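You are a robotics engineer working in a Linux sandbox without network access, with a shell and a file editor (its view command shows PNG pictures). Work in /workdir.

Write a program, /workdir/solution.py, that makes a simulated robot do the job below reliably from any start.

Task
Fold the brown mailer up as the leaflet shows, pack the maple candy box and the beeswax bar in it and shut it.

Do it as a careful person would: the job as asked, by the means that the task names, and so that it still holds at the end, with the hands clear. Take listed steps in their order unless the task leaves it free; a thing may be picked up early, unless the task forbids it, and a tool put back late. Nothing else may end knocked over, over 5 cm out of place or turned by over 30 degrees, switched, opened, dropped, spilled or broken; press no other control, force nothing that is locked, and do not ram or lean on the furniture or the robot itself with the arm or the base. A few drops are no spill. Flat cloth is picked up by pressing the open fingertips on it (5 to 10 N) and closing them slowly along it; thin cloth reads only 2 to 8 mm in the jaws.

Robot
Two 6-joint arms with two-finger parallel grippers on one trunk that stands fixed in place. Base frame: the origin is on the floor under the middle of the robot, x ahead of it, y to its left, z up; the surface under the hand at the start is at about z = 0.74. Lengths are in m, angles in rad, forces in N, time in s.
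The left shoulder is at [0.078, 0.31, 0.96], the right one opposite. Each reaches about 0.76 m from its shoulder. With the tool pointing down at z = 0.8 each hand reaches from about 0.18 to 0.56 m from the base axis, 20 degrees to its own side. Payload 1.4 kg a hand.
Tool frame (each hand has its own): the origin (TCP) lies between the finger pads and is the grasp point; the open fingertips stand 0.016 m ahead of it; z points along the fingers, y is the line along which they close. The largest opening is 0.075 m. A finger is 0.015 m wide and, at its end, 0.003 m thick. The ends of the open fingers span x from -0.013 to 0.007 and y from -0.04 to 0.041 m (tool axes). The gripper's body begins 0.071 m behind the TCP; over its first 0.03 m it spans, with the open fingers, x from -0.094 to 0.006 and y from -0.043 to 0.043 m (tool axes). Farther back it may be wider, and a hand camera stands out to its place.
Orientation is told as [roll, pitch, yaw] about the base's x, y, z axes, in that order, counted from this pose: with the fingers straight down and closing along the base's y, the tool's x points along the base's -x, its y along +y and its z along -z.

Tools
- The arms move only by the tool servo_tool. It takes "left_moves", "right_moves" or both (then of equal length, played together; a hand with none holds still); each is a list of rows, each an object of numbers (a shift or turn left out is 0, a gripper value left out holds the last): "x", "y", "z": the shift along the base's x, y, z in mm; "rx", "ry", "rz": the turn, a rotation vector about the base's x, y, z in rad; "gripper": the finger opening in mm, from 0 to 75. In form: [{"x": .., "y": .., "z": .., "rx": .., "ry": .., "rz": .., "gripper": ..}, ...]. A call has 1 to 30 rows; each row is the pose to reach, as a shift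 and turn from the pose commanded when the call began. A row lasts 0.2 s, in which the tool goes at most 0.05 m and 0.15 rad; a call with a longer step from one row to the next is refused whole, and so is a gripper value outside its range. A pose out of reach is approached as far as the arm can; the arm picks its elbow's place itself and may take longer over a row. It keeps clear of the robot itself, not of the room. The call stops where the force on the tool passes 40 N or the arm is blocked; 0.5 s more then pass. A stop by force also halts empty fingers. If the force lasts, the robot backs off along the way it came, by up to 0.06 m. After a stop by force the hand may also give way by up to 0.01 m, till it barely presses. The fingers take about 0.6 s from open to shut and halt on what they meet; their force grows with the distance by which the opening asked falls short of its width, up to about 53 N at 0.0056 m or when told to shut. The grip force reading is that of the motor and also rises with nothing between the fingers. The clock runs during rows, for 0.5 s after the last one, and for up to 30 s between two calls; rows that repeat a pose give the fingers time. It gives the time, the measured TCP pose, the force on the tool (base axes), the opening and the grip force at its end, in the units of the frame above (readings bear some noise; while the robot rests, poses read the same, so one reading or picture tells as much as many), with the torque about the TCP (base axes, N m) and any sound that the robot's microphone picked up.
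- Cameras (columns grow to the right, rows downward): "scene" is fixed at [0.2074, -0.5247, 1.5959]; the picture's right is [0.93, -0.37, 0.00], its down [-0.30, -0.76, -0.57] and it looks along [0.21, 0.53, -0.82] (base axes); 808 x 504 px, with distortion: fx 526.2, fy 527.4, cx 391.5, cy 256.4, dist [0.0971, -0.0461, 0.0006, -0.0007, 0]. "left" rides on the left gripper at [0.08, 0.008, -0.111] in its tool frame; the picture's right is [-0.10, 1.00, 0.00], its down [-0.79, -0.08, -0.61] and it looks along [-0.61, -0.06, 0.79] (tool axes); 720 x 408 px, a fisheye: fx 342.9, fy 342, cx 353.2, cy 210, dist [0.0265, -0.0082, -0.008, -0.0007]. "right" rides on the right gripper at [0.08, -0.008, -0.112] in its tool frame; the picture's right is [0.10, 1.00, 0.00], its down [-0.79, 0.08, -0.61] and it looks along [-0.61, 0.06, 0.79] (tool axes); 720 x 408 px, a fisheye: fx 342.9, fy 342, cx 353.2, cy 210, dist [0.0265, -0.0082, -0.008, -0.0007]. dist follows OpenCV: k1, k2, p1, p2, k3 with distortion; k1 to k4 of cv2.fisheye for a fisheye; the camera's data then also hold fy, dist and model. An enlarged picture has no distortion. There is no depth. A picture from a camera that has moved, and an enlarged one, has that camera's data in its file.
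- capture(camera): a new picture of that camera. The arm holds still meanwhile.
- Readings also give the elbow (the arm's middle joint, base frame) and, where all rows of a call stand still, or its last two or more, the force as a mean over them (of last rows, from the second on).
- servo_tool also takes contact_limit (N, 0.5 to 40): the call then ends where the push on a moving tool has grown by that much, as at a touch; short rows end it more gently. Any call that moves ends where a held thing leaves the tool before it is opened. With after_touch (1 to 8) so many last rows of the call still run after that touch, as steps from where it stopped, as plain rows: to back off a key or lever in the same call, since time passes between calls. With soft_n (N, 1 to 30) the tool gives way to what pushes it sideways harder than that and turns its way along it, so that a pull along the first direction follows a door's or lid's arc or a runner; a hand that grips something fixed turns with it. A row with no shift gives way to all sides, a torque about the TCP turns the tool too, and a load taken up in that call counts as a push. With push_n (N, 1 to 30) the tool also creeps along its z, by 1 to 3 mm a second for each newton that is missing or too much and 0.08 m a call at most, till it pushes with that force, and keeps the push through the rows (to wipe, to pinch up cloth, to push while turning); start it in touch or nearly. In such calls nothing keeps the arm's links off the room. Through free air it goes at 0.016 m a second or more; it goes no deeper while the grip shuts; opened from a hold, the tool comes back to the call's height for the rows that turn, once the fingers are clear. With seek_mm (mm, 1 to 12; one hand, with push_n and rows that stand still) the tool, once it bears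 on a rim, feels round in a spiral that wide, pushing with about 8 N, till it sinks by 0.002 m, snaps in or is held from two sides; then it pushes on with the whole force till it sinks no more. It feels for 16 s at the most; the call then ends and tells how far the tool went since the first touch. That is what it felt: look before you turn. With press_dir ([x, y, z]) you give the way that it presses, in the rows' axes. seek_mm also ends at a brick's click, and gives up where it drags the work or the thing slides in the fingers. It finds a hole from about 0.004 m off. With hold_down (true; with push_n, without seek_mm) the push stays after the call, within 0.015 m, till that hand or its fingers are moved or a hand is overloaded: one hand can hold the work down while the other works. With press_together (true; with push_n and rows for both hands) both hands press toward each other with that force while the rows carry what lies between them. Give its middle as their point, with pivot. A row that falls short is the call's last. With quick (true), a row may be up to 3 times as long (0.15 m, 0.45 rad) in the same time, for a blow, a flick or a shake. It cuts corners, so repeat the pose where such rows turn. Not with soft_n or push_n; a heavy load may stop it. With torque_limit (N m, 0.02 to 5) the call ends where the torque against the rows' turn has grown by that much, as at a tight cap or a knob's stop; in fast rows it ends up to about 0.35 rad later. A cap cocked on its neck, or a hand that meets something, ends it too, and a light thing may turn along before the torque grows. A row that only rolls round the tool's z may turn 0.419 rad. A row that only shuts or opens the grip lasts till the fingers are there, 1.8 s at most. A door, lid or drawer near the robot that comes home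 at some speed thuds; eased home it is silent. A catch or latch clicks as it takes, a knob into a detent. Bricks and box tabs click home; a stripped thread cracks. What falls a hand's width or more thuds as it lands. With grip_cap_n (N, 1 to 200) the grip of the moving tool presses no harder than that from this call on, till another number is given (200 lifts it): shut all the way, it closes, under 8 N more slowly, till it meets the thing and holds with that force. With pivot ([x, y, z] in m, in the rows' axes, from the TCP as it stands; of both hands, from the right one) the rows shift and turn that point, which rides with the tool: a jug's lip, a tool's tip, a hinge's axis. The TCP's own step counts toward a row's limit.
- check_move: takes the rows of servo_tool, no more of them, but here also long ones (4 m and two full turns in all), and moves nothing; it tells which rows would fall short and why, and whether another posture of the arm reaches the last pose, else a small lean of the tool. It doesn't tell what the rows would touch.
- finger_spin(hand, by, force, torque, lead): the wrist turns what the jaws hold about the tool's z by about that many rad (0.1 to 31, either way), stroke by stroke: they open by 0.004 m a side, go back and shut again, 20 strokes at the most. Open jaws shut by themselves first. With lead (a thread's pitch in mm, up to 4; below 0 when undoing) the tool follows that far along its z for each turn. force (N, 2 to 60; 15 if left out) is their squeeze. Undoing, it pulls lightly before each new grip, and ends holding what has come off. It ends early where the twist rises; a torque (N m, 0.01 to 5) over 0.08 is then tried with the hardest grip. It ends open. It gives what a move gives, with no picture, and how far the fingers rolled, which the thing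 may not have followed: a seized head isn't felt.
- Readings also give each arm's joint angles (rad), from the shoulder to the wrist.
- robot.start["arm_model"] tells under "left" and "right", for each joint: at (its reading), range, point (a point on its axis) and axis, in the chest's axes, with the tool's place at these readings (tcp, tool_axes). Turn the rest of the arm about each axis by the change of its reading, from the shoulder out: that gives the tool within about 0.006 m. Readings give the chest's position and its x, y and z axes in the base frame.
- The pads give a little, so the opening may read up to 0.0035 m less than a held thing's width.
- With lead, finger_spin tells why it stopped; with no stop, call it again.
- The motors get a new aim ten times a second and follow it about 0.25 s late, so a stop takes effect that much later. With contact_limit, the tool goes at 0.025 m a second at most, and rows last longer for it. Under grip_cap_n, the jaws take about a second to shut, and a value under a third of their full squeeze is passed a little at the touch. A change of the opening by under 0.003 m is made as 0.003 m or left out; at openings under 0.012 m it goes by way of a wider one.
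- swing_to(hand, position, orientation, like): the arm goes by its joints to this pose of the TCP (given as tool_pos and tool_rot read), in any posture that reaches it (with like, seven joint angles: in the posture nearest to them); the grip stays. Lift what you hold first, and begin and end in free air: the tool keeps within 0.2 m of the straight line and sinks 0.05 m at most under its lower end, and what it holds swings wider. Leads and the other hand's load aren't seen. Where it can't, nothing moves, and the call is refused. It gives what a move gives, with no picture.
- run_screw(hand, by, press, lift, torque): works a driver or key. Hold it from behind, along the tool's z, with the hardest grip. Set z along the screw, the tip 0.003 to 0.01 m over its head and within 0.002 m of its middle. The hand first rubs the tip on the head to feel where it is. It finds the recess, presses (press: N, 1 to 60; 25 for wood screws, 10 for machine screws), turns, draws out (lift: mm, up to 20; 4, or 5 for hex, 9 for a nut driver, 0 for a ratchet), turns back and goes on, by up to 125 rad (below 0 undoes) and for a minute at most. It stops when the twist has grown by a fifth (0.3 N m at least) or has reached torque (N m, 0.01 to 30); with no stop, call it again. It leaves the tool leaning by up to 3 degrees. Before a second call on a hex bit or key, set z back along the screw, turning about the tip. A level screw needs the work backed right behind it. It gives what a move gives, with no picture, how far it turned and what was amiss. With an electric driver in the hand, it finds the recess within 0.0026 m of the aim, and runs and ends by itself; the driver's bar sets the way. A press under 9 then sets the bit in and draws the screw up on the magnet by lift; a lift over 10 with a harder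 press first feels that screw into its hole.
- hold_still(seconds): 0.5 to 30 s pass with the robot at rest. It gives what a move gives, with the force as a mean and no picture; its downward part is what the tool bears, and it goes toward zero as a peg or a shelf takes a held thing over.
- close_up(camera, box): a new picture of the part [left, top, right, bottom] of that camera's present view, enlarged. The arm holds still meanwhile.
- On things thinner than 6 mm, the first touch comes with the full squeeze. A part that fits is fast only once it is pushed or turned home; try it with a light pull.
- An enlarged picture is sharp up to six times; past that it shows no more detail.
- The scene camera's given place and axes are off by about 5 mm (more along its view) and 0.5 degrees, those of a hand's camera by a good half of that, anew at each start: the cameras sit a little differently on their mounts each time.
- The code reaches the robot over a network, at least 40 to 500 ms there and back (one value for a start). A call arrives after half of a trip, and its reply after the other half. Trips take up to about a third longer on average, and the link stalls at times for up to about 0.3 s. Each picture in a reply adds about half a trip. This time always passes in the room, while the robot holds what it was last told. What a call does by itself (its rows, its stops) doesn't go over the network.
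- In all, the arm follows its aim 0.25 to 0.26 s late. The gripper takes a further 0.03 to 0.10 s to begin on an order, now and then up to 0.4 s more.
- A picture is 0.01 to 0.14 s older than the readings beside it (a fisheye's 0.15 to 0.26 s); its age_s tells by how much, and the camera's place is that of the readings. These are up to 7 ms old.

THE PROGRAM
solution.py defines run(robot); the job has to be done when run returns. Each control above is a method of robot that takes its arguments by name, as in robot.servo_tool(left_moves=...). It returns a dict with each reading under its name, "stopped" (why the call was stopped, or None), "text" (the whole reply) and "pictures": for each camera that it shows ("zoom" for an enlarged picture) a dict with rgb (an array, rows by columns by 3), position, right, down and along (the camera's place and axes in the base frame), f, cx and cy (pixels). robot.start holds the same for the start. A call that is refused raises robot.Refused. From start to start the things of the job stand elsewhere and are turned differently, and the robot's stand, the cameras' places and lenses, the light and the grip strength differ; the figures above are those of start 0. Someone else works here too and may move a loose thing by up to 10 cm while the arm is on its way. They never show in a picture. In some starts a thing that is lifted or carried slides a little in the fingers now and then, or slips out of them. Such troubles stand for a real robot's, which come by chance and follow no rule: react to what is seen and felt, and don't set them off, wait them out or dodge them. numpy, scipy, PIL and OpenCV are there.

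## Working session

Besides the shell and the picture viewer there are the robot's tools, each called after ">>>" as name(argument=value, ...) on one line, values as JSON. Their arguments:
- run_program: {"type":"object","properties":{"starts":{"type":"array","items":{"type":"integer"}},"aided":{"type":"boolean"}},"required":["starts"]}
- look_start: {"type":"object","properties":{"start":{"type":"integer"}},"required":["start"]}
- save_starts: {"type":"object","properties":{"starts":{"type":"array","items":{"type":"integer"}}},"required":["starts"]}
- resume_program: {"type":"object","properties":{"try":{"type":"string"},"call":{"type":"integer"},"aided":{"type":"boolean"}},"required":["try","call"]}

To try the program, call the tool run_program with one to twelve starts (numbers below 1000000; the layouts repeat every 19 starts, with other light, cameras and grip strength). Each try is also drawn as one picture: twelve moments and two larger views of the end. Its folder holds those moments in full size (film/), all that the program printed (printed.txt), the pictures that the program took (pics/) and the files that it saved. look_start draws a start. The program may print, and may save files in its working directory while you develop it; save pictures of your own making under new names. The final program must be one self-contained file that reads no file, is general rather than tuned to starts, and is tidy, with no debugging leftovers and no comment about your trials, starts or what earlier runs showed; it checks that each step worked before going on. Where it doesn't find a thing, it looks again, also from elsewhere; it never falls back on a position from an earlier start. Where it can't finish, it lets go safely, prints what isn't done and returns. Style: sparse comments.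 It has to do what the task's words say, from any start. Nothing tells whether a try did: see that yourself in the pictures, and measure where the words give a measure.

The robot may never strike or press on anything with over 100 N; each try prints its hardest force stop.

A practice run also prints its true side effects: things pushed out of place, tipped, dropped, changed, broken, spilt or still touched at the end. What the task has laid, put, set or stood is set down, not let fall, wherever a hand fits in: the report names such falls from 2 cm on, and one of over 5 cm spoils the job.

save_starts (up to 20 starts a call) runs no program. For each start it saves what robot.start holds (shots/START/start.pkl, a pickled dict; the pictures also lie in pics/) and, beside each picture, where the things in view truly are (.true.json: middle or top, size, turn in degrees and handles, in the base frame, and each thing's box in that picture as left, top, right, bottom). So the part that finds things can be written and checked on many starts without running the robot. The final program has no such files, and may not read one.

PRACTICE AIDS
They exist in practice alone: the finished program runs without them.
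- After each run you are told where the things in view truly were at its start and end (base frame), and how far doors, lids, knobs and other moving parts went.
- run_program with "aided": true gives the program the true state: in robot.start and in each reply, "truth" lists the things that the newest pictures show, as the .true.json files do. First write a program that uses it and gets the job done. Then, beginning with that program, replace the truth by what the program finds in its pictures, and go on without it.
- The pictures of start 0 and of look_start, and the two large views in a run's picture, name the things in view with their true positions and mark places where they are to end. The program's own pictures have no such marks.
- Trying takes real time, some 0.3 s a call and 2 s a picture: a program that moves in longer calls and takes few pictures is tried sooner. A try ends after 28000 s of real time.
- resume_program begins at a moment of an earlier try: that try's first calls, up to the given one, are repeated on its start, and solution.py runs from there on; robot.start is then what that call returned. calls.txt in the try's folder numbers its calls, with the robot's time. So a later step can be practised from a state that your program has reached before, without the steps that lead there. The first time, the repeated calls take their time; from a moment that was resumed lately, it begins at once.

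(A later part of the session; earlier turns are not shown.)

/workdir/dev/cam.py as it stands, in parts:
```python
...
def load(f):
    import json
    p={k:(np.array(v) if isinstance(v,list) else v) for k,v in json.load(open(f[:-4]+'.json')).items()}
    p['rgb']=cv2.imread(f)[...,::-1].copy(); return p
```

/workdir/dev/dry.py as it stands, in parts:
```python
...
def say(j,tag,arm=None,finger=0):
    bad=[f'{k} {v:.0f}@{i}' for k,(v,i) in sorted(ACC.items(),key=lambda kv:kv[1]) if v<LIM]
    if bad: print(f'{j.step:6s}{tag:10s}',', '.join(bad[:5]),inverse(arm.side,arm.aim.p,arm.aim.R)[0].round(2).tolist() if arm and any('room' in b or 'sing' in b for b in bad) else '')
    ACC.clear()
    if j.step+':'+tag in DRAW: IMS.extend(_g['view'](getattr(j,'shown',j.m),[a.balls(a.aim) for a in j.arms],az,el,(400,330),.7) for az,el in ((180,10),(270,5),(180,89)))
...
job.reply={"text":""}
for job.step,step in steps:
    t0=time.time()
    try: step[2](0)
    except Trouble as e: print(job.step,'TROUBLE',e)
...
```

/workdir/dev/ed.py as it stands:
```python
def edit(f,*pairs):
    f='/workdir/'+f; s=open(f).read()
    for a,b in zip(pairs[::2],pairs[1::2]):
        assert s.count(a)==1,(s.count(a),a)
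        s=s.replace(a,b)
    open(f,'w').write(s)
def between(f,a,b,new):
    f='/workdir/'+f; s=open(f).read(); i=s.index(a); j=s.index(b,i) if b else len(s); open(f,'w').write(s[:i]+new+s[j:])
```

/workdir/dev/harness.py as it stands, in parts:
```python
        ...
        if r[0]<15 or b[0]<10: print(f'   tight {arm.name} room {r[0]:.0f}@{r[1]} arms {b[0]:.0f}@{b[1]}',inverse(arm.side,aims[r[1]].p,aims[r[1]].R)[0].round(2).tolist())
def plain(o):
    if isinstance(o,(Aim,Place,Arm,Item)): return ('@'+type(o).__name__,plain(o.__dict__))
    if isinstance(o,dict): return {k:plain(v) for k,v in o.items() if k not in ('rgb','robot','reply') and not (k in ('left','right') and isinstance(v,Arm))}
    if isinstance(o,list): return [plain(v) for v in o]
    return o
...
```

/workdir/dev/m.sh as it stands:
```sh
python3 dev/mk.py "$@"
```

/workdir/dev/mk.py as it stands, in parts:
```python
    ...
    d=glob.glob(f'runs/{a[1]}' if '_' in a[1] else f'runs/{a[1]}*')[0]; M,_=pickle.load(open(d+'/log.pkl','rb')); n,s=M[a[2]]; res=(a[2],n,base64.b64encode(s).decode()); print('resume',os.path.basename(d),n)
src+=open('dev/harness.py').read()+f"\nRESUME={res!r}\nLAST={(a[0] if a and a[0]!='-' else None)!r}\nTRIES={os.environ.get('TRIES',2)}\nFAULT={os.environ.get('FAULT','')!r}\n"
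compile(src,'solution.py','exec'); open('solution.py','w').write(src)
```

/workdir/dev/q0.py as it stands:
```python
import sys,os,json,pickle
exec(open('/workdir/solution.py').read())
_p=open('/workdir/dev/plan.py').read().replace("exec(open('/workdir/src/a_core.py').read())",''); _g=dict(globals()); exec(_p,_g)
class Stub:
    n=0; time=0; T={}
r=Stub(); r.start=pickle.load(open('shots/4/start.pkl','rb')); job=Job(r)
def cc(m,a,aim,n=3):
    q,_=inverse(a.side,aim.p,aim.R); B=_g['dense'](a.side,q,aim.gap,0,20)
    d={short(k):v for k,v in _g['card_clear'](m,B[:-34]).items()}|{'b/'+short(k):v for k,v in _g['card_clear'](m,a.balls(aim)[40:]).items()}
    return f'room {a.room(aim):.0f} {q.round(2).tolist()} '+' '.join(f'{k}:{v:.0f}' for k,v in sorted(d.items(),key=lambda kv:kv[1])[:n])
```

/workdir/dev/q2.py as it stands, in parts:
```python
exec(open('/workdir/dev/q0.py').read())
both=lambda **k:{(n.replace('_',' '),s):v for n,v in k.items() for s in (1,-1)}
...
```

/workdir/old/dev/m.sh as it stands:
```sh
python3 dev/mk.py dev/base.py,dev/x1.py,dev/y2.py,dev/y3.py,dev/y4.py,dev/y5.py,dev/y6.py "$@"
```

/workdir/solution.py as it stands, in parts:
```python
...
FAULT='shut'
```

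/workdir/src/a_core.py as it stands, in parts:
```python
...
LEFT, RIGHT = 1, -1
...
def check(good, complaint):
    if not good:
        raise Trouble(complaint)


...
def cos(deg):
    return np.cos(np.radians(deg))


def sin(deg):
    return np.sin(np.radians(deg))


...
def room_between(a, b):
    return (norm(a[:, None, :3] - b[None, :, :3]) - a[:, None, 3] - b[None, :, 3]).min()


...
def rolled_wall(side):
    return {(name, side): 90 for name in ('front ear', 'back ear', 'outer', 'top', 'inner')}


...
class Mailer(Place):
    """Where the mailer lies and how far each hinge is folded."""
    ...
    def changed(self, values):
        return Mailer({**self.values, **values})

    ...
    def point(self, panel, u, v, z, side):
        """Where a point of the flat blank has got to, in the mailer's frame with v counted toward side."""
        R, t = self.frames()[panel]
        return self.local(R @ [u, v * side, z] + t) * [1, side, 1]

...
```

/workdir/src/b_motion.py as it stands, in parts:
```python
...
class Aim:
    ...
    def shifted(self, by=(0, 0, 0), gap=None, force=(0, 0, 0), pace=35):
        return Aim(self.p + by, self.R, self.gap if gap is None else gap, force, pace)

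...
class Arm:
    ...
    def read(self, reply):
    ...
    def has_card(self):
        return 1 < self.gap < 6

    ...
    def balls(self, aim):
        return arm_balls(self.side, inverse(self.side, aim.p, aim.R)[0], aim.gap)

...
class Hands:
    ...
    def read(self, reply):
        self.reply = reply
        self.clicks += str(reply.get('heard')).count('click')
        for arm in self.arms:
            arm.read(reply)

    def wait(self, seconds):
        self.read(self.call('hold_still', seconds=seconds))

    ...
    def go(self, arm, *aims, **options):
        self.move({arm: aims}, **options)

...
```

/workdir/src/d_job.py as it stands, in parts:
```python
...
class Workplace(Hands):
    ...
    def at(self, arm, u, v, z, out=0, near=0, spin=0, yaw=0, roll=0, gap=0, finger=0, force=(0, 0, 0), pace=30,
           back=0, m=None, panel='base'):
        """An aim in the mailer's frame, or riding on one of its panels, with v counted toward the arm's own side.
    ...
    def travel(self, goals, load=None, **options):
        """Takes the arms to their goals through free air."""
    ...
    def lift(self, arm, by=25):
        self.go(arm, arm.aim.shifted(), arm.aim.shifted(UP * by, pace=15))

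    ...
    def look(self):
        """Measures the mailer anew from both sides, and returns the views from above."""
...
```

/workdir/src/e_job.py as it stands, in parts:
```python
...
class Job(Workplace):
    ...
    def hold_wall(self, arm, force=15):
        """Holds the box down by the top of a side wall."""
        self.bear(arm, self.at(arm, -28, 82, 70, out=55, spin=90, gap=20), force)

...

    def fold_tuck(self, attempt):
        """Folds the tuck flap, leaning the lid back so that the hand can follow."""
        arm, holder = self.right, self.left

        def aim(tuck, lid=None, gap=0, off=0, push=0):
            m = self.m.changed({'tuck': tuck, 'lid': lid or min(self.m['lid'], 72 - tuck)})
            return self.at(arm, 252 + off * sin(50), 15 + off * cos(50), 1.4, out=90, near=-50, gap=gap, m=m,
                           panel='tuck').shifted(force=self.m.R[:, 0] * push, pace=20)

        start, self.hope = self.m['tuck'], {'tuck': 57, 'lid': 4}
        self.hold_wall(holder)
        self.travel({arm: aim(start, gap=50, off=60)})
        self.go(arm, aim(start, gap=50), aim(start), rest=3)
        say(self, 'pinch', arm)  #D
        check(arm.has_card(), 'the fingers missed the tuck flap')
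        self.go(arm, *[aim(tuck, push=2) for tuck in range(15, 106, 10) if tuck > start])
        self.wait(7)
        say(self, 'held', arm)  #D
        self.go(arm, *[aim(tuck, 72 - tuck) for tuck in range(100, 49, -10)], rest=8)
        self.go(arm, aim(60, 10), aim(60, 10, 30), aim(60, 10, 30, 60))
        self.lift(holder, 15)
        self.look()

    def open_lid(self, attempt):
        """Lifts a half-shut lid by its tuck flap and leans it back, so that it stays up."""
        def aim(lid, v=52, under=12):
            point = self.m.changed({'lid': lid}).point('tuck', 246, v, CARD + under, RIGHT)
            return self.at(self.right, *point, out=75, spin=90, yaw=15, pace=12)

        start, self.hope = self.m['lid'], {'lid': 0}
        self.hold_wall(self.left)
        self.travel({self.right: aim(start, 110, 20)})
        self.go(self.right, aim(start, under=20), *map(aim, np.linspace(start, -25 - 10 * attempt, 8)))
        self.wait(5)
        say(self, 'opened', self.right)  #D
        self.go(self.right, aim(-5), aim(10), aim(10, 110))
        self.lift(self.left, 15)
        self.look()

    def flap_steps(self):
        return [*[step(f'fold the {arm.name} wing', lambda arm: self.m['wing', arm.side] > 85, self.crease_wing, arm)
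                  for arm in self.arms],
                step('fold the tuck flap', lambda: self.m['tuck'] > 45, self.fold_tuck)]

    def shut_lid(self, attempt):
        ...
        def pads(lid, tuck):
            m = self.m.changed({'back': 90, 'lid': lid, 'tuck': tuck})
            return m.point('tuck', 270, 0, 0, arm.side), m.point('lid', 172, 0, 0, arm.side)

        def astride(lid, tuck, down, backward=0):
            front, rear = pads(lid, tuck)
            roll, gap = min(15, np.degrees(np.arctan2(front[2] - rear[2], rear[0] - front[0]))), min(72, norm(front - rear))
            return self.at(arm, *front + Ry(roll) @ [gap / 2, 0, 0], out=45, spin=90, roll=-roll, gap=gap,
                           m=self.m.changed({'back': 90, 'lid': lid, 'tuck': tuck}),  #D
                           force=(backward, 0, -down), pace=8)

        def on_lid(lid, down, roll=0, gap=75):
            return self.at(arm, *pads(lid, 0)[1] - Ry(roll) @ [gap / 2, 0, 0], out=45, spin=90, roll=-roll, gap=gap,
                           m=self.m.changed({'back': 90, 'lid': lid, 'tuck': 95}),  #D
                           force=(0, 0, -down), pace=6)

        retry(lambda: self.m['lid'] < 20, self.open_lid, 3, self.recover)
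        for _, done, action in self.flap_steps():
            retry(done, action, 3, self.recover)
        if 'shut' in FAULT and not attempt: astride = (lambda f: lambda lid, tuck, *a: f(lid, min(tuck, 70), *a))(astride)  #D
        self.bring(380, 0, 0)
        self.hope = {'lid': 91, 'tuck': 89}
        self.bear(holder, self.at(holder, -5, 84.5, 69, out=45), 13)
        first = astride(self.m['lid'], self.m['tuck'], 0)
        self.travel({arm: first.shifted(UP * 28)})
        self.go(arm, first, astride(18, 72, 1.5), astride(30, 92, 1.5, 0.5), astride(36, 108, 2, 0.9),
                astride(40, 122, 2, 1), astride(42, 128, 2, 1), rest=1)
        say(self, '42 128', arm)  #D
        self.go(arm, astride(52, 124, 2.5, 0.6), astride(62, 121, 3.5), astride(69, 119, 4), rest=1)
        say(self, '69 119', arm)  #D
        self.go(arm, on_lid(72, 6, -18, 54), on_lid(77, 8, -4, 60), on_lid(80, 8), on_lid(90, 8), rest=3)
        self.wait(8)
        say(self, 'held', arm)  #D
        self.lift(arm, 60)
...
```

```bash
cd /workdir && cat runs/090_start12/printed.txt | cut -c1-170 | head -22
```

```text
368   921s hold       l [-5.8 87.1 65.5] e[-0.8  2.6 -3.5] F[-0.3  1.1 14.9] g0 | 390,0,0,1d,t0 front=90 back=91 lid=4 tuck=55 Lfe=90 Lbe=90? Lo=90 Lt=90 Li=90 Lw=92 Rfe=
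370   930s 42 128     r [-17.1   0.5 121.2] e[9.2 0.5 4.3] F[2.3 0.5 3.1] g72 | 390,0,0,1d,t0 lid=37 tuck=81
371   932s 69 119     r [-46.8   7.8  67.4] e[-5.5  7.8 -7.4] F[ 1.3 -0.5  1.6] g72 | 390,0,0,1d,t0 lid=83 tuck=59
373   944s held       r [-35.1   0.2  71. ] e[3.3 0.2 5.1] F[-2.4  3.9 13.9] g75 | 390,0,0,1d,t0 front=91 lid=87 tuck=45
   saw shut 0 0 [-0.4  1.2  0.1] 
   RETRY shut_lid 1
383   964s hold       l [-25.3  82.6  69.7] e[ 2.7  0.6 -0.3] F[-0.5  3.  17.9] g20 | 390,-0,0,1d,t0 lid=54 tuck=51
386   976s opened     r [ 70.9  56.3 167.8] e[-1.7  4.3 -7.3] F[-2.6  1.1 -0.8] g0 | 391,2,0,2d,t0 lid=-14 tuck=49
   saw shut 1 0 [-0.6  1.4  0.7] 
396   998s hold       l [-5.7 86.7 65.3] e[-0.7  2.2 -3.7] F[ 0.4  1.4 14.1] g0 | 391,-1,0,1d,t0 lid=10
398  1007s 42 128     r [-29.4   3.5  90.2] e[-25.7   3.5 -10.3] F[-1.8 -1.   1.6] g46 | 391,-1,0,2d,t0 lid=68 tuck=88
399  1009s 69 119     r [-43.1  -5.9  61.6] e[-25.7  -5.9  -8. ] F[-6.3  3.1 10.7] g53 | 391,-1,0,2d,t0 lid=83 tuck=72
401  1021s held       r [-29.6   1.3  70.5] e[8.8 1.3 4.6] F[-2.2  3.2 12.6] g75 | 392,-1,0,2d,t0 lid=86 tuck=47
   saw shut 2 0 [-0.6  0.7  0.2] 
FAILED shut the step had no effect
409  1033s failed     | 392,-1,0,2d,t0 lid=53 tuck=50
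real 121
                                                                                                                                                                          
```

```bash
cd /workdir && sed -i 's/^for job.step,step in steps:/for job.step,step_ in steps:/; s/try: step\[2\](0)/try: step_[2](0)/' dev/dry.py && python3 - <<'E'
exec(open('dev/ed.py').read())
edit('dev/harness.py','def plain(o):','''_go=Hands.go
def fine_go(self,arm,*aims,**k):
    if 'fine' in FAULT and sys._getframe(1).f_code.co_name in FAULT:
        for i,a in enumerate(aims): _go(self,arm,a,**(k if i==len(aims)-1 else {})); say(self,f'  .{i}',arm)
    else: _go(self,arm,*aims,**k)
Hands.go=fine_go
def plain(o):''')
edit('src/e_job.py',"if 'shut' in FAULT","if 'badshut' in FAULT")
E
FAULT="badshut fine shut_lid" dev/m.sh - 088_start12 tuck
```

```text
resume 088_start12 366
```

>>> resume_program(try="088_start12", call=366, aided=true)

```text
start 12: the program ran to its end; ended at 1050 s after 65 calls; force stops 0; side effects: none; picture: runs/091_start12/film.png
truly, at the start (base frame, m): brown mailer middle [0.307, -0.023, 0.741], turned -106.0 degrees; maple candy box middle [0.472, 0.144, 0.749], turned 35.0 degrees; brown mailer inside top [0.311, -0.024, 0.743], turned -106.0 degrees; beeswax bar middle [0.451, -0.308, 0.748], turned 50.0 degrees; brown mailer right back ear middle [0.358, -0.151, 0.741], turned to 0.0 degrees (shut 90.0, open 0.0); brown mailer right outer wall middle [0.274, -0.139, 0.741], turned to -0.0 degrees (shut 90.0, open 0.0); brown mailer right wall top middle [0.264, -0.172, 0.741], turned to 0.0 degrees (shut 90.0, open 0.0); brown mailer right lid wing middle [0.443, -0.167, 0.741], turned to 0.0 degrees (shut 90.0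, open 0.0); brown mailer right inner wall middle [0.255, -0.205, 0.741], turned to 0.0 degrees (shut 90.0, open 0.0); brown mailer back wall middle [0.39, -0.047, 0.741], turned to -0.0 degrees (shut 90.0, open 0.0); brown mailer lid middle [0.47, -0.07, 0.741], turned to -0.0 degrees (shut 90.0, open 0.0); brown mailer right front ear middle [0.196, -0.104, 0.741], turned to -0.0 degrees (shut 90.0, open 0.0); brown mailer tuck flap middle [0.547, -0.093, 0.741], turned to -0.0 degrees (shut 90.0, open 0.0); brown mailer front wall middle [0.226, 0.0, 0.741], turned to 0.0 degrees (shut 90.0, open 0.0); brown mailer left back ear middle [0.419, 0.058, 0.741], turned to 0.0 degrees (shut 90.0, open 0.0); brown mailer left lid wing middle [0.498, 0.026, 0.741], turned to 0.0 degrees (shut 90.0, open 0.0)
truly, at the end (base frame, m): brown mailer middle [0.373, -0.009, 0.741], turned -82.0 degrees; maple candy box middle [0.375, 0.021, 0.752], turned 8.0 degrees; beeswax bar middle [0.387, -0.043, 0.751], turned 8.0 degrees; brown mailer right lid wing middle [0.396, -0.084, 0.846], turned to 89.9 degrees (shut 90.0, open 0.0); brown mailer right wall top middle [0.384, -0.094, 0.805], turned to 89.6 degrees (shut 90.0, open 0.0); brown mailer left lid wing middle [0.375, 0.068, 0.846], turned to 92.1 degrees (shut 90.0, open 0.0); brown mailer left wall top middle [0.361, 0.075, 0.805], turned to 89.3 degrees (shut 90.0, open 0.0); brown mailer right outer wall middle [0.385, -0.097, 0.773], turned to 89.6 degrees (shut 90.0, open 0.0); brown mailer right inner wall middle [0.384, -0.09, 0.774], turned to 89.8 degrees (shut 90.0, open 0.0); brown mailer left outer wall middle [0.361, 0.078, 0.773], turned to 89.6 degrees (shut 90.0, open 0.0); brown mailer left inner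 wall middle [0.362, 0.071, 0.774], turned to 90.0 degrees (shut 90.0, open 0.0); brown mailer left front ear middle [0.331, 0.071, 0.771], turned to 89.5 degrees (shut 90.0, open 0.0); brown mailer tuck flap middle [0.362, -0.011, 0.907], turned to 60.8 degrees (shut 90.0, open 0.0); brown mailer lid middle [0.407, -0.005, 0.854], turned to 18.9 degrees (shut 90.0, open 0.0); brown mailer back wall middle [0.426, -0.002, 0.773], turned to 91.1 degrees (shut 90.0, open 0.0); brown mailer front wall middle [0.319, -0.017, 0.773], turned to 90.3 degrees (shut 90.0, open 0.0)
truly, parts that move: brown mailer right back ear turns from 90 (shut) to 0 (open) degrees: 0 at the start, 0 to 0 on the way, 0 at the end; brown mailer right outer wall turns from 90 (shut) to 0 (open) degrees: -0 at the start, -0 to 89.6 on the way, 89.6 at the end; brown mailer right wall top turns from 90 (shut) to 0 (open) degrees: 0 at the start, 0 to 89.7 on the way, 89.6 at the end; brown mailer right lid wing turns from 90 (shut) to 0 (open) degrees: 0 at the start, 0 to 90.1 on the way, 89.9 at the end; brown mailer right inner wall turns from 90 (shut) to 0 (open) degrees: 0 at the start, 0 to 89.8 on the way, 89.8 at the end; brown mailer back wall turns from 90 (shut) to 0 (open) degrees: -0 at the start, -0 to 91.2 on the way, 91.1 at the end; brown mailer lid turns from 90 (shut) to 0 (open) degrees: -0 at the start, -14.9 to 86.8 on the way, 18.9 at the end; brown mailer right front ear turns from 90 (shut) to 0 (open) degrees: -0 at the start, -0 to 89.7 on the way, 89.5 at the end
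```

```bash
cd /workdir && cat runs/091_start12/printed.txt | cut -c11-140 | head -42
```

```text
 hold       l [-5.6 86.9 65.4] e[-0.6  2.4 -3.6] F[-0.3  0.9 14.7] g0 | 390,0,0,1d,t0 front=90 back=91 lid=4 tuck=55 Lfe=90 Lbe=90
   .0       r [ 37.7  -0.5 185. ] e[-0.5 -0.5  0. ] F[ 0.7 -0.6  0.2] g72 | 390,0,0,1d,t0 lid=6
   .1       r [  4.9   2.2 155.5] e[-3.3  2.2 -2.1] F[ 1.  -0.5  2.4] g72 | 390,0,0,1d,t0 lid=18 tuck=73
   .2       r [ -9.5   2.  139.6] e[1.9 2.  0.9] F[ 1.6 -0.1  2.3] g72 | 390,0,0,1d,t0 lid=24 tuck=80
   .3       r [-13.2   0.8 130.4] e[6.3 0.8 2.6] F[ 2.3 -0.3  1.8] g72 | 390,0,0,1d,t0 lid=30
   .4       r [-14.3   0.6 125.3] e[10.1  0.6  5.3] F[3.2 0.4 2.5] g72 | 390,0,0,1d,t0 lid=33 tuck=82
   .5       r [-16.1   0.8 123.1] e[10.2  0.8  6.1] F[ 2.5 -0.2  3.8] g72 | 390,0,0,1d,t0 lid=35
 42 128     r [-16.1   0.8 123.1] e[10.2  0.8  6.1] F[ 2.5 -0.2  3.8] g72 | 390,0,0,1d,t0 
   .0       r [-28.9   0.8 106.7] e[5.3 0.8 4.5] F[1.4 0.3 2.4] g72 | 390,0,0,1d,t0 lid=50 tuck=75
   .1       r [-38.5   2.2  85.5] e[ 0.9  2.2 -0.8] F[ 2.  -0.8  2.7] g72 | 390,0,0,1d,t0 lid=68 tuck=64
   .2       r [-47.6   7.   66.5] e[-6.3  7.  -8.3] F[ 1.5 -0.6  1.3] g72 | 390,0,0,1d,t0 lid=84 tuck=58
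 69 119     r [-47.6   7.   66.5] e[-6.3  7.  -8.3] F[ 1.5 -0.6  1.3] g72 | 390,0,0,1d,t0 
   .0       r [-36.5   5.7  65.7] e[-13.1   5.7  -8.7] F[-5.4  2.   8.7] g55 | 390,0,0,1d,t0 front=91 lid=85 tuck=62
   .1       r [-33.2   2.9  70.7] e[-4.1  2.9 -5.4] F[-1.1 -0.2  7.5] g60 | 390,0,0,1d,t0 tuck=51
   .2       r [-39.    2.1  72.4] e[-1.7  2.1 -3. ] F[-3.   1.1  7.5] g75 | 390,0,0,1d,t0 lid=87 tuck=47
   .3       r [-39.    2.8  72.2] e[-0.6  2.8  6.3] F[-3.7  4.7 17.5] g75 | 390,0,0,1d,t0 tuck=44
 held       r [-39.2   2.8  72. ] e[-0.8  2.8  6.1] F[-4.4  4.  16.6] g75 | 390,0,0,1d,t0 tuck=42
t 0 0 [-0.2  0.6  0.1] 
hut_lid 1
 hold       l [-27.3  81.6  71.2] e[ 0.7 -0.4  1.2] F[-0.9  3.  21.6] g20 | 390,-0,0,1d,t0 lid=54 tuck=50
 opened     r [ 71.1  57.9 167.8] e[-1.3  5.9 -7.6] F[-1.1  2.3  0.4] g0 | 391,2,0,1d,t0 lid=-14 tuck=49
t 1 0 [-0.1  0.7  0.4] 
 hold       l [-5.5 86.6 65.3] e[-0.5  2.1 -3.7] F[ 0.1  1.2 13.7] g0 | 391,0,0,1d,t0 lid=10
   .0       r [ 20.9  -0.9 183.3] e[-5.8 -0.9 -0.2] F[-0.7  0.5  0.8] g72 | 391,0,0,1d,t0 lid=9 tuck=55
   .1       r [  7.    4.  149.9] e[-1.1  4.  -6. ] F[ 3.  -0.2 -0.2] g72 | 391,0,0,1d,t0 lid=11
   .2       r [ 12.3   1.7 134.5] e[18.4  1.7 12.9] F[3.1 1.9 4.1] g71 | 391,0,0,1d,t0 lid=8 tuck=75
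   .3       r [ 13.2   2.  125.3] e[20.2  2.  15. ] F[1.9 1.9 3.7] g60 | 390,-1,0,1d,t0 tuck=92
   .4       r [ 13.3   2.3 120.1] e[18.2  2.3 16.8] F[0.4 2.3 4.8] g56 | 388,-1,0,0d,t0 lid=10 tuck=99
   .5       r [ 11.9   2.2 117.1] e[15.6  2.2 16.6] F[-0.6  1.4  5.3] g56 | 388,-1,0,0d,t0 lid=15
 42 128     r [ 11.9   2.2 117.1] e[15.6  2.2 16.6] F[-0.6  1.4  5.3] g56 | 388,-1,0,0d,t0 
   .0       r [  4.3   1.9 110.8] e[15.1  1.9 20.7] F[-1.5  3.5  7.5] g56 | 388,-1,0,0d,t0 back=89 lid=24
   .1       r [  1.5   1.6 101.4] e[16.9  1.6 23.1] F[-5.4  8.5 12.6] g56 | 388,-1,0,0d,t0 back=85 lid=39
   .2       r [-1.8  1.  93.5] e[15.7  1.  23.8] F[-6.9  9.7 13.5] g56 | 388,-1,0,0d,t0 lid=46
 69 119     r [-1.8  1.  93.5] e[15.7  1.  23.8] F[-6.9  9.7 13.5] g56 | 388,-1,0,0d,t0 
   .0       r [ 10.3   2.2 101.4] e[33.7  2.2 27. ] F[-6.3  6.5 14.2] g55 | 388,-1,0,0d,t0 back=87 lid=29 tuck=107
   .1       r [ 29.7  -2.8 107.3] e[58.8 -2.8 31.2] F[ 0.6  0.4 13.7] g56 | 398,1,5,2d,t5 back=89 lid=22 tuck=92
   .2       r [ 16.6  -3.8 100.8] e[53.9 -3.8 25.4] F[-1.1  0.1 11.3] g75 | 393,-5,15,8d,t16 lid=43 tuck=76
   .3       r [17.5 -4.2 95.3] e[55.9 -4.2 29.4] F[ 0.2  3.  16.9] g75 | 393,-5,18,9d,t19 lid=53 tuck=73
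 held       r [17.9 -4.4 95. ] e[56.3 -4.4 29.1] F[ 0.2  0.8 14.1] g75 | 393,-5,18,9d,t20 back=87
t 2 0 [ 0.   0.5 -0. ] 
t the step had no effect
 failed     | 373,-9,0,8d,t0 back=91 lid=19 tuck=61
```

```bash
cd /workdir && python3 - <<'E'
exec(open('dev/ed.py').read())
edit('src/e_job.py',"m.point('tuck', 270, 0, 0, arm.side), m.point('lid', 172, 0, 0, arm.side)","m.point('tuck', np.interp(tuck, [60, 120], [261, 266]), 0, 0, RIGHT), m.point('lid', 174, 0, 0, RIGHT)")
E
FAULT="badshut fine shut_lid" dev/m.sh - 088_start12 tuck
```

```text
resume 088_start12 366
```

>>> resume_program(try="088_start12", call=366, aided=true)

```text
start 12: the program ran to its end; ended at 1046 s after 63 calls; force stops 0; side effects: none; picture: runs/092_start12/film.png
truly, at the start (base frame, m): brown mailer middle [0.307, -0.023, 0.741], turned -106.0 degrees; maple candy box middle [0.472, 0.144, 0.749], turned 35.0 degrees; brown mailer inside top [0.311, -0.024, 0.743], turned -106.0 degrees; beeswax bar middle [0.451, -0.308, 0.748], turned 50.0 degrees; brown mailer right back ear middle [0.358, -0.151, 0.741], turned to 0.0 degrees (shut 90.0, open 0.0); brown mailer right outer wall middle [0.274, -0.139, 0.741], turned to -0.0 degrees (shut 90.0, open 0.0); brown mailer right wall top middle [0.264, -0.172, 0.741], turned to 0.0 degrees (shut 90.0, open 0.0); brown mailer right lid wing middle [0.443, -0.167, 0.741], turned to 0.0 degrees (shut 90.0, open 0.0); brown mailer right inner wall middle [0.255, -0.205, 0.741], turned to 0.0 degrees (shut 90.0, open 0.0); brown mailer back wall middle [0.39, -0.047, 0.741], turned to -0.0 degrees (shut 90.0, open 0.0); brown mailer lid middle [0.47, -0.07, 0.741], turned to -0.0 degrees (shut 90.0, open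 0.0); brown mailer right front ear middle [0.196, -0.104, 0.741], turned to -0.0 degrees (shut 90.0, open 0.0); brown mailer tuck flap middle [0.547, -0.093, 0.741], turned to -0.0 degrees (shut 90.0, open 0.0); brown mailer front wall middle [0.226, 0.0, 0.741], turned to 0.0 degrees (shut 90.0, open 0.0); brown mailer left back ear middle [0.419, 0.058, 0.741], turned to 0.0 degrees (shut 90.0, open 0.0); brown mailer left lid wing middle [0.498, 0.026, 0.741], turned to 0.0 degrees (shut 90.0, open 0.0)
truly, at the end (base frame, m): brown mailer left wall top middle [0.39, 0.084, 0.805], turned to 89.5 degrees (shut 90.0, open 0.0); brown mailer left lid wing middle [0.387, 0.075, 0.816], turned to 92.2 degrees (shut 90.0, open 0.0); brown mailer right wall top middle [0.395, -0.086, 0.805], turned to 89.6 degrees (shut 90.0, open 0.0); brown mailer right lid wing middle [0.392, -0.078, 0.816], turned to 90.0 degrees (shut 90.0, open 0.0); brown mailer left outer wall middle [0.39, 0.088, 0.773], turned to 89.6 degrees (shut 90.0, open 0.0); brown mailer right outer wall middle [0.395, -0.089, 0.773], turned to 89.6 degrees (shut 90.0, open 0.0); brown mailer lid middle [0.403, 0.0, 0.835], turned to 54.0 degrees (shut 90.0, open 0.0); brown mailer tuck flap middle [0.333, -0.003, 0.857], turned to 50.2 degrees (shut 90.0, open 0.0); brown mailer front wall middle [0.339, -0.002, 0.773], turned to 90.7 degrees (shut 90.0, open 0.0); leaflet middle [0.706, -0.058, 0.873], turned -94.0 degrees
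truly, parts that move: brown mailer right back ear turns from 90 (shut) to 0 (open) degrees: 0 at the start, 0 to 0 on the way, 0 at the end; brown mailer right outer wall turns from 90 (shut) to 0 (open) degrees: -0 at the start, -0 to 89.6 on the way, 89.6 at the end; brown mailer right wall top turns from 90 (shut) to 0 (open) degrees: 0 at the start, 0 to 89.7 on the way, 89.6 at the end; brown mailer right lid wing turns from 90 (shut) to 0 (open) degrees: 0 at the start, 0 to 90.1 on the way, 90 at the end; brown mailer right inner wall turns from 90 (shut) to 0 (open) degrees: 0 at the start, 0 to 89.7 on the way, 89.7 at the end; brown mailer back wall turns from 90 (shut) to 0 (open) degrees: -0 at the start, -0 to 91.2 on the way, 90.9 at the end; brown mailer lid turns from 90 (shut) to 0 (open) degrees: -0 at the start, -16.6 to 86.8 on the way, 54 at the end; brown mailer right front ear turns from 90 (shut) to 0 (open) degrees: -0 at the start, -0 to 89.7 on the way, 89.5 at the end
```

```bash
cd /workdir && cat runs/092_start12/printed.txt | cut -c11-140 | sed -n 20,42p
```

```text
 hold       l [-27.8  81.   71.4] e[ 0.2 -1.   1.4] F[-0.4  0.5 19. ] g20 | 390,-0,0,1d,t0 lid=54 tuck=50
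 opened     r [ 71.6  56.5 167.6] e[-1.1  4.5 -7.8] F[-3.2  0.3  0.2] g0 | 391,2,0,1d,t0 lid=-15 tuck=48
t 1 0 [-0.7  0.3  0.6] 
 hold       l [-6.9 85.8 66.4] e[-1.9  1.3 -2.6] F[-0.1  1.5 15.9] g0 | 392,0,0,1d,t0 lid=9
   .0       r [ 34.6  -3.  184.3] e[-3.2 -3.   3.9] F[ 1.6 -1.   1.2] g72 | 392,0,0,1d,t0 tuck=52
   .1       r [ 12.5   3.  153.2] e[-3.6  3.  -2.8] F[ 2.9 -0.2  1.3] g72 | 392,0,0,1d,t0 lid=26 tuck=63
   .2       r [ -8.7   3.5 125.8] e[-5.2  3.5  0.3] F[ 2.3 -0.6  1.8] g66 | 392,0,0,1d,t0 lid=44 tuck=66
   .3       r [-21.9   4.1 111.5] e[-15.7   4.1  -1.6] F[0.2 0.  2.2] g56 | 392,-1,0,1d,t0 lid=54 tuck=75
   .4       r [-28.1   4.1  98.5] e[-23.2   4.1  -7.3] F[-1.   0.2  1.8] g47 | 392,-1,0,2d,t0 lid=63 tuck=84
   .5       r [-28.8   3.9  93. ] e[-24.8   3.9 -10.2] F[-1.4  0.8  2.4] g43 | 392,-1,0,2d,t0 lid=67 tuck=89
 42 128     r [-28.8   3.9  93. ] e[-24.8   3.9 -10.2] F[-1.4  0.8  2.4] g43 | 392,-1,0,2d,t0 
   .0       r [-34.9   3.9  76.9] e[-23.5   3.9 -15.7] F[-0.9 -0.7  0.8] g46 | 392,-1,0,2d,t0 lid=78 tuck=79
   .1       r [-39.6   3.9  66.2] e[-23.1   3.9 -14.6] F[-4.6  3.2  8.5] g47 | 392,-1,0,2d,t0 lid=83 tuck=72
   .2       r [-42.3  -6.5  63.1] e[-23.6  -6.5  -9. ] F[-6.   2.8 11.1] g50 | 392,-1,0,2d,t0 
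 69 119     r [-42.3  -6.5  63.1] e[-23.6  -6.5  -9. ] F[-6.   2.8 11.1] g50 | 392,-1,0,2d,t0 
   .0       r [-34.6   1.1  66.9] e[-9.2  1.1 -8.2] F[-2.5  0.   4.3] g53 | 393,-1,0,2d,t0 tuck=66
   .1       r [-31.3   2.9  70.3] e[-0.2  2.9 -6.3] F[-0.5  0.7  6.5] g60 | 393,-1,0,2d,t0 lid=86 tuck=53
   .2       r [-38.1   2.7  71.6] e[ 1.2  2.7 -4.1] F[-2.7  1.3  7.5] g75 | 393,-1,0,2d,t0 tuck=48
   .3       r [-38.4   2.5  71.6] e[2.  2.5 5.7] F[-2.9  5.5 16.1] g74 | 393,-1,0,2d,t0 tuck=44
 held       r [-38.5   2.5  71.6] e[1.9 2.5 5.7] F[-4.   4.1 16.1] g74 | 393,0,0,2d,t0 tuck=42
t 2 0 [-0.3  0.9  0.3] 
t the step had no effect
 failed     | 393,-1,0,2d,t0 lid=54 tuck=50
```

```bash
cd /workdir && cat runs/092_start12/printed.txt | cut -c11-140 | sed -n 2,11p; grep -B8 "= tuck" runs/088_start12/printed.txt | cut -c11-160 | grep -v saw
```

```text
   .0       r [ 44.4   0.2 179.5] e[-1.5  0.2 -0.9] F[ 3.5 -1.5  0.6] g72 | 390,0,0,1d,t0 lid=7
   .1       r [ 13.6   1.9 156.4] e[-2.7  1.9 -1. ] F[ 2.6 -1.   2.9] g72 | 390,0,0,1d,t0 lid=19 tuck=71
   .2       r [ -4.7   1.2 138.7] e[-1.3  1.2 -1.4] F[ 1.5 -0.3  2.1] g72 | 390,0,0,1d,t0 lid=23 tuck=83
   .3       r [ -8.4   1.3 131.7] e[3.3 1.3 1.7] F[ 2.2 -0.5  1.4] g72 | 390,0,0,1d,t0 lid=27 tuck=86
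   .4       r [ -8.8   1.2 128.2] e[7.8 1.2 5.4] F[3.1 0.7 2.8] g72 | 390,0,0,1d,t0 tuck=88
   .5       r [ -9.2   1.3 126. ] e[9.8 1.3 7. ] F[1.7 0.  2.8] g72 | 390,0,0,1d,t0 lid=29
 42 128     r [ -9.2   1.3 126. ] e[9.8 1.3 7. ] F[1.7 0.  2.8] g72 | 390,0,0,1d,t0 
   .0       r [-22.3   1.  111.1] e[5.1 1.  6.4] F[ 0.6 -0.3  3.8] g72 | 390,0,0,1d,t0 lid=45 tuck=82
   .1       r [-34.1   1.4  90.1] e[-0.9  1.4  0.1] F[ 1.5 -0.7  3.3] g72 | 390,0,0,1d,t0 lid=64 tuck=69
   .2       r [-37.8   4.7  74.2] e[-2.1  4.7 -4.9] F[ 1.6 -0.3  2. ] g72 | 390,0,0,1d,t0 lid=76 tuck=59
 hold       l [-27.1  82.4  69.7] e[ 0.9  0.4 -0.3] F[ 0.2  2.5 19. ] g20 | 389,0,0,0d,t0 
 held       r [ 43.3  34.2 127.5] e[-1.5  0.2  1.9] F[-2.5  0.9  0.1] g25 | 390,0,0,0d,t0 Rw=154
gR 19 0 [-1.   0.8  0.6] 
 = wingR    | 390,0,0,0d,t0 Rw=90
 hold       l [-24.7  79.9  71.4] e[ 3.3 -2.1  1.4] F[-0.4  1.1 17.3] g20 | 390,0,0,0d,t0 
 pinch      r [ 54.5  12.6 196.3] e[-2.1 -2.4 -3.1] F[-0.5  1.7  0.4] g2 | 390,0,1,0d,t0 
 held       r [ 83.8  13.9 162.2] e[-0.2 -1.1  1. ] F[-3.5  0.4  1.8] g2 | 390,0,0,1d,t0 back=86 lid=-27 tuck=102
k 20 0 [-0.5  0.8 -0.3] 
 = tuck     | 390,0,0,1d,t0 back=91? lid=4? tuck=55?
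```

```bash
cd /workdir && cat > dev/q1.py <<'E'
exec(open('/workdir/dev/q0.py').read())
m0=Mailer(dict(x=382,y=0,yaw=0,front=89,back=89,lid=54,tuck=49)|rolled_wall(1)|rolled_wall(-1)|{('wing',1):90,('wing',-1):90})
arm=job.right
for x,yaw in ((370,-4),(394,4)):
    print(x)
    for tuck,lid in ((105,-33),(125,-53),(135,-58),(140,-58),(80,0),(75,10),(70,5)):
        m=m0.changed({'lid':lid,'x':x,'tuck':tuck,'yaw':yaw}); a=job.at(arm,252,15,1.4,out=90,near=-50,m=m,panel='tuck')
        h=job.at(job.left,-28,82,70,out=55,spin=90,gap=20,m=m)
        print('   ',tuck,lid,cc(m,arm,a,4),round(room_between(arm.balls(a),job.left.balls(h))))
E
python3 dev/q1.py; python3 - <<'E'
import pickle,glob
for d in sorted(glob.glob('/workdir/runs/08[578]_*')):
    M,log=pickle.load(open(d+'/log.pkl','rb')); v=[t['now'] for n,name,r in log for t in r.get('truth',[]) if t['name']=='brown mailer lid']
    print(d[-12:],min(v,default=0),end='; ')
E
```

```text
370
    105 -33 room 85 [0.73, 0.42, 2.51, -1.11, 1.65, -1.33] tuck:-1 b/Rw:20 Rw:21 b/tuck:25 78
    125 -53 room 71 [0.68, 0.57, 2.43, -1.18, 1.59, -1.35] tuck:-1 b/Rw:10 Rw:12 b/tuck:25 78
    135 -58 room 34 [0.68, 0.69, 2.42, -1.36, 1.6, -1.41] tuck:-1 b/Rw:6 Rw:9 b/tuck:25 78
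    140 -58 room 4 [0.68, 0.79, 2.42, -1.51, 1.62, -1.46] tuck:-1 b/Rw:4 Rw:8 lid:21 78
    80 0 room 29 [0.91, 0.42, 2.69, -1.39, 1.84, -1.41] tuck:-1 b/tuck:25 Rw:34 b/Rw:36 81
    75 10 room -16 [0.97, 0.55, 2.73, -1.54, 1.91, -1.47] tuck:-0 b/tuck:26 Rw:30 b/Rw:39 85
    70 5 room 51 [0.92, 0.3, 2.69, -1.2, 1.84, -1.33] tuck:-1 b/tuck:25 lid:41 Rw:42 84
394
    105 -33 room 95 [0.63, 0.47, 2.41, -1.06, 1.41, -1.39] tuck:-1 b/Rw:20 Rw:21 b/tuck:25 78
    125 -53 room 85 [0.6, 0.61, 2.32, -1.1, 1.38, -1.4] tuck:-1 b/Rw:10 Rw:12 b/tuck:25 78
    135 -58 room 51 [0.59, 0.73, 2.31, -1.27, 1.39, -1.45] tuck:-1 b/Rw:6 Rw:9 b/tuck:25 78
    140 -58 room 21 [0.6, 0.81, 2.3, -1.42, 1.4, -1.49] tuck:-1 b/Rw:4 Rw:8 lid:21 78
    80 0 room 33 [0.76, 0.44, 2.64, -1.37, 1.55, -1.45] tuck:-1 b/tuck:25 Rw:34 b/Rw:36 81
    75 10 room -13 [0.81, 0.55, 2.7, -1.54, 1.61, -1.5] tuck:-1 b/tuck:26 Rw:32 b/Rw:40 86
    70 5 room 68 [0.77, 0.32, 2.65, -1.19, 1.55, -1.39] tuck:-1 b/tuck:25 lid:41 Rw:42 84
s/085_start1 -61.4; s/085_start3 -59.2; s/085_start5 -58.0; s/085_start6 -59.4; s/085_start8 -56.5; /087_start10 -58.0; /087_start11 -0.18858887047788042; /087_start13 -0.18877224381862898; /087_start16 -59.6; s/087_start5 -57.7; s/087_start7 -60.9; /088_start11 -59.6; /088_start12 -60.6; /088_start13 -59.1; /088_start14 -54.9; /088_start15 -57.2; /088_start18 -0.0; 
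```

```bash
cd /workdir && python3 - <<'E'
exec(open('dev/ed.py').read())
between('src/e_job.py','    def fold_tuck(','    def open_lid(','''    def fold_tuck(self, attempt):
        """Folds the tuck flap, leaning the lid back so that the hand can follow."""
        arm, holder = self.right, self.left

        def aim(tuck, lid=self.m['lid'], gap=0, off=0, push=0):
            m = self.m.changed({'tuck': tuck, 'lid': min(lid, 74 - tuck)})
            return self.at(arm, 252 + off * sin(50), 5 + off * cos(50), 1.4, out=90, near=-50, gap=gap, m=m,
                           panel='tuck').shifted(force=self.m.R[:, 0] * push, pace=20)

        start, self.hope = self.m['tuck'], {'tuck': 74, 'lid': -10}
        self.hold_wall(holder, 18)
        self.travel({arm: aim(start, gap=50, off=60)})
        self.go(arm, aim(start, gap=50), aim(start), rest=3)
        say(self, 'pinch', arm)  #D
        check(arm.has_card(), 'the fingers missed the tuck flap')
        self.go(arm, *[aim(tuck, push=2) for tuck in range(13, 134, 10) if tuck > start])
        self.wait(7)
        say(self, 'held', arm)  #D
        self.go(arm, *[aim(tuck, 10) for tuck in range(126, 65, -10)], rest=12)
        self.go(arm, aim(76, 0), aim(76, 0, 36), aim(76, 0, 36, 60))
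        self.lift(holder, 15)
        self.look()

''')
edit('src/e_job.py',"self.m['tuck'] > 45","self.m['tuck'] > 62","astride(18, 72, 1.5), astride(30, 92, 1.5, 0.5), astride(36, 108, 2, 0.9)","astride(14, 85, 1), astride(28, 98, 1.5, 0.5), astride(35, 110, 2, 0.9)")
E
FAULT="badshut fine shut_lid" dev/m.sh - 088_start12 wingR
```

```text
resume 088_start12 351
```

>>> resume_program(try="088_start12", call=351, aided=true)

```text
start 12: the program ran to its end; ended at 1038 s after 76 calls; force stops 0; side effects: none; picture: runs/093_start12/film.png
truly, at the start (base frame, m): brown mailer middle [0.307, -0.023, 0.741], turned -106.0 degrees; maple candy box middle [0.472, 0.144, 0.749], turned 35.0 degrees; brown mailer inside top [0.311, -0.024, 0.743], turned -106.0 degrees; beeswax bar middle [0.451, -0.308, 0.748], turned 50.0 degrees; brown mailer right back ear middle [0.358, -0.151, 0.741], turned to 0.0 degrees (shut 90.0, open 0.0); brown mailer right outer wall middle [0.274, -0.139, 0.741], turned to -0.0 degrees (shut 90.0, open 0.0); brown mailer right wall top middle [0.264, -0.172, 0.741], turned to 0.0 degrees (shut 90.0, open 0.0); brown mailer right lid wing middle [0.443, -0.167, 0.741], turned to 0.0 degrees (shut 90.0, open 0.0); brown mailer right inner wall middle [0.255, -0.205, 0.741], turned to 0.0 degrees (shut 90.0, open 0.0); brown mailer back wall middle [0.39, -0.047, 0.741], turned to -0.0 degrees (shut 90.0, open 0.0); brown mailer lid middle [0.47, -0.07, 0.741], turned to -0.0 degrees (shut 90.0, open 0.0); brown mailer right front ear middle [0.196, -0.104, 0.741], turned to -0.0 degrees (shut 90.0, open 0.0); brown mailer tuck flap middle [0.547, -0.093, 0.741], turned to -0.0 degrees (shut 90.0, open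 0.0); brown mailer front wall middle [0.226, 0.0, 0.741], turned to 0.0 degrees (shut 90.0, open 0.0); brown mailer left back ear middle [0.419, 0.058, 0.741], turned to 0.0 degrees (shut 90.0, open 0.0); brown mailer left lid wing middle [0.498, 0.026, 0.741], turned to 0.0 degrees (shut 90.0, open 0.0)
truly, at the end (base frame, m): brown mailer right wall top middle [0.378, -0.086, 0.805], turned to 89.6 degrees (shut 90.0, open 0.0); brown mailer left wall top middle [0.379, 0.085, 0.805], turned to 89.4 degrees (shut 90.0, open 0.0); brown mailer right outer wall middle [0.378, -0.089, 0.773], turned to 89.6 degrees (shut 90.0, open 0.0); brown mailer left outer wall middle [0.379, 0.088, 0.773], turned to 89.6 degrees (shut 90.0, open 0.0); brown mailer right inner wall middle [0.378, -0.082, 0.774], turned to 89.8 degrees (shut 90.0, open 0.0); brown mailer left inner wall middle [0.379, 0.081, 0.774], turned to 90.0 degrees (shut 90.0, open 0.0); brown mailer lid middle [0.379, 0.0, 0.802], turned to 91.4 degrees (shut 90.0, open 0.0); brown mailer front wall middle [0.324, 0.0, 0.773], turned to 89.3 degrees (shut 90.0, open 0.0); leaflet middle [0.706, -0.058, 0.873], turned -94.0 degrees
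truly, parts that move: brown mailer right back ear turns from 90 (shut) to 0 (open) degrees: 0 at the start, -29.2 to 161.9 on the way, 89.5 at the end; brown mailer right outer wall turns from 90 (shut) to 0 (open) degrees: -0 at the start, -0 to 90.5 on the way, 89.6 at the end; brown mailer right wall top turns from 90 (shut) to 0 (open) degrees: 0 at the start, -0.4 to 98.1 on the way, 89.6 at the end; brown mailer right lid wing turns from 90 (shut) to 0 (open) degrees: 0 at the start, -24.9 to 153.8 on the way, 89.9 at the end; brown mailer right inner wall turns from 90 (shut) to 0 (open) degrees: 0 at the start, 0 to 108.4 on the way, 89.8 at the end; brown mailer back wall turns from 90 (shut) to 0 (open) degrees: -0 at the start, -0 to 113 on the way, 91 at the end; brown mailer lid turns from 90 (shut) to 0 (open) degrees: -0 at the start, -60.6 to 91.5 on the way, 91.4 at the end; brown mailer right front ear turns from 90 (shut) to 0 (open) degrees: -0 at the start, -10.9 to 165.2 on the way, 89.5 at the end
```

```bash
cd /workdir && cat runs/093_start12/printed.txt | cut -c11-130 | head -56
```

```text
 hold       l [-24.   79.3  70.7] e[ 4.  -2.7  0.7] F[ 0.3  0.6 22.1] g20 | 390,0,0,0d,t0 front=90 back=90 Lfe=90 Lbe=90
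 pinch      r [ 55.2   3.4 193.6] e[-1.4 -1.6 -5.7] F[0.7 0.8 1. ] g2 | 390,0,1,0d,t0 
 held       r [118.6   4.3 132. ] e[ 2.6 -0.7  6.1] F[-3.4  0.8  3.1] g2 | 390,0,0,0d,t0 back=86 lid=-49 tuck=128
k 0 0 [-0.6  0.6 -0.4] 
 = tuck     | 390,0,0,1d,t0 back=91? lid=-4? tuck=65?
 hold       l [-6.2 86.1 65.2] e[-1.2  1.6 -3.8] F[ 0.1  1.  13.5] g0 | 390,0,0,1d,t0 
   .0       r [ 59.    1.4 179.7] e[-0.6  1.4 -0.1] F[ 3.5 -2.1  0.6] g72 | 390,0,0,1d,t0 tuck=68
   .1       r [ 21.    1.6 160.8] e[-2.7  1.6 -1.4] F[ 2.9 -0.1  1. ] g72 | 390,0,0,1d,t0 lid=7 tuck=84
   .2       r [  9.6   3.1 142.4] e[ 9.9  3.1 -0.9] F[ 2.5 -0.2  0. ] g72 | 390,0,0,1d,t0 tuck=76
   .3       r [  8.4   2.2 136.5] e[18.8  2.2  4.7] F[ 3.3 -0.4  1.8] g72 | 390,0,0,1d,t0 lid=9 tuck=78
   .4       r [  8.6   1.9 130.5] e[25.3  1.9  7.7] F[4.1 0.1 2.8] g72 | 390,0,0,1d,t0 tuck=83
   .5       r [  8.5   1.3 126.8] e[27.4  1.3  7.8] F[2.9 0.8 3.3] g72 | 390,0,0,1d,t0 tuck=86
 42 128     r [  8.5   1.3 126.8] e[27.4  1.3  7.8] F[2.9 0.8 3.3] g72 | 390,0,0,1d,t0 
   .0       r [ -1.4   1.2 119.2] e[26.1  1.2 14.4] F[2.8 2.3 4.1] g72 | 390,0,0,1d,t0 lid=19
   .1       r [ -8.2   1.2 108.5] e[24.9  1.2 18.5] F[2.7 1.  5.2] g72 | 390,0,0,1d,t0 lid=28 tuck=88
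   .2       r [-11.    0.1  97.6] e[24.7  0.1 18.4] F[2.3 1.2 5.4] g72 | 390,0,0,1d,t0 lid=35 tuck=91
 69 119     r [-11.    0.1  97.6] e[24.7  0.1 18.4] F[2.3 1.2 5.4] g72 | 390,0,0,1d,t0 
   .0       r [  5.    0.4 102.1] e[30.3  0.4 27. ] F[-3.6  5.2 15.8] g55 | 387,0,0,-1d,t0 lid=27 tuck=113
   .1       r [ 14.1   1.1 108.7] e[45.2  1.1 32.1] F[-5.1  3.5 18.5] g61 | 387,0,0,-1d,t0 back=86 lid=21 tuck=97
   .2       r [  9.6   0.1 109.7] e[48.9  0.1 33.9] F[-5.8  5.4 20.5] g75 | 387,0,0,-1d,t0 lid=19
   .3       r [ 12.2  -0.4 106.7] e[52.6 -0.4 40.8] F[-5.6  8.8 24.5] g75 | 387,0,0,-1d,t0 
 held       r [ 12.5  -0.7 106.8] e[52.9 -0.7 40.9] F[-5.9  7.8 23.4] g75 | 387,0,0,-1d,t0 
t 1 0 [0.1 0.8 0.2] 
hut_lid 1
 take front r [-54.9  45.5  31.9] e[-1.   0.5 -2.5] F[ 1.1 -0.   2.6] g2 | 353,-3,0,-7d,t0 back=91 lid=1 tuck=77?
 moved      | 379,0,0,0d,t0 tuck=76
t 2 0 [-1.3  0.7 -0.1] 
 hold       l [-4.9 86.8 65. ] e[ 0.1  2.3 -4. ] F[ 0.7  1.3 15.3] g0 | 379,0,0,0d,t0 
   .0       r [ 41.   -1.6 171.3] e[-4.7 -1.6  1.2] F[-1.2  0.2  2.1] g72 | 379,0,0,0d,t0 tuck=80
   .1       r [ 15.6   1.2 151.3] e[-4.7  1.2 -0.7] F[ 2.  -0.9  1.3] g69 | 379,0,0,0d,t0 lid=11 tuck=89
   .2       r [  3.8   1.6 130.8] e[4.5 1.6 5.8] F[2.  0.8 1.5] g61 | 379,0,0,0d,t0 lid=21 tuck=102
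   .3       r [ -5.2   1.5 118.6] e[-0.4  1.5  5.1] F[1.4 1.1 3.2] g54 | 379,0,0,0d,t0 lid=33 tuck=110
   .4       r [ -8.1   2.2 109. ] e[-3.2  2.2  3.1] F[ 0.5 -0.5  2.7] g47 | 378,0,0,0d,t0 lid=40 tuck=120
   .5       r [ -5.1   2.1 106.4] e[-1.1  2.1  3.2] F[-0.3  0.   2.4] g42 | 378,0,0,0d,t0 tuck=129
 42 128     r [ -5.1   2.1 106.4] e[-1.1  2.1  3.2] F[-0.3  0.   2.4] g42 | 378,0,0,0d,t0 
   .0       r [-10.3   1.6  97. ] e[1.1 1.6 4.4] F[-0.7  1.1  3.9] g45 | 378,0,0,0d,t0 lid=47 tuck=127
   .1       r [-19.7   1.9  74.6] e[-3.3  1.9 -6.2] F[0.6 0.3 4.4] g46 | 378,0,0,0d,t0 lid=70 tuck=122
   .2       r [-19.2   1.4  72.1] e[-0.5  1.4  0. ] F[-2.3  3.   9.7] g49 | 378,0,0,0d,t0 tuck=120
 69 119     r [-19.2   1.4  72.1] e[-0.5  1.4  0. ] F[-2.3  3.   9.7] g49 | 378,0,0,0d,t0 
   .0       r [-20.3   1.2  74.8] e[ 5.1  1.2 -0.3] F[ 0.4 -2.1  2.9] g52 | 378,0,0,0d,t0 lid=73 tuck=111
   .1       r [-21.2   4.2  69.5] e[ 9.8  4.2 -7.1] F[ 0.3 -0.   3.8] g60 | 378,0,0,0d,t0 lid=85 tuck=94
   .2       r [-30.    6.7  66.6] e[ 9.3  6.7 -9.2] F[ 0.4 -0.6  3.9] g75 | 378,0,0,0d,t0 lid=90 tuck=89
   .3       r [-30.2   6.5  66. ] e[10.2  6.5  0.1] F[-1.7  3.5 12.9] g75 | 378,0,0,0d,t0 
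 held       r [-30.1   6.5  66. ] e[10.3  6.5  0.1] F[-2.3  3.2 12.2] g75 | 378,0,0,0d,t0 
t 3 0 [-0.2  0.1 -0.3] 
 = shut     | 378,0,0,0d,t0 

                                                                                                                        
```

```bash
cd /workdir && python3 - <<'E'
exec(open('dev/ed.py').read())
edit('src/e_job.py','''        self.go(arm, *[aim(tuck, 10) for tuck in range(126, 65, -10)], rest=12)
        self.go(arm, aim(76, 0), aim(76, 0, 36), aim(76, 0, 36, 60))
''','''        self.go(arm, *[aim(tuck, 0) for tuck in range(124, 73, -10)], rest=8)
        self.go(arm, aim(80, 0), aim(80, 0, 36), aim(80, 0, 36, 60))
''',"self.m['tuck'] > 62","self.m['tuck'] > 58","{'tuck': 74, 'lid': -10}","{'tuck': 70, 'lid': -10}")
E
dev/m.sh -
```

```text
(no output)
```

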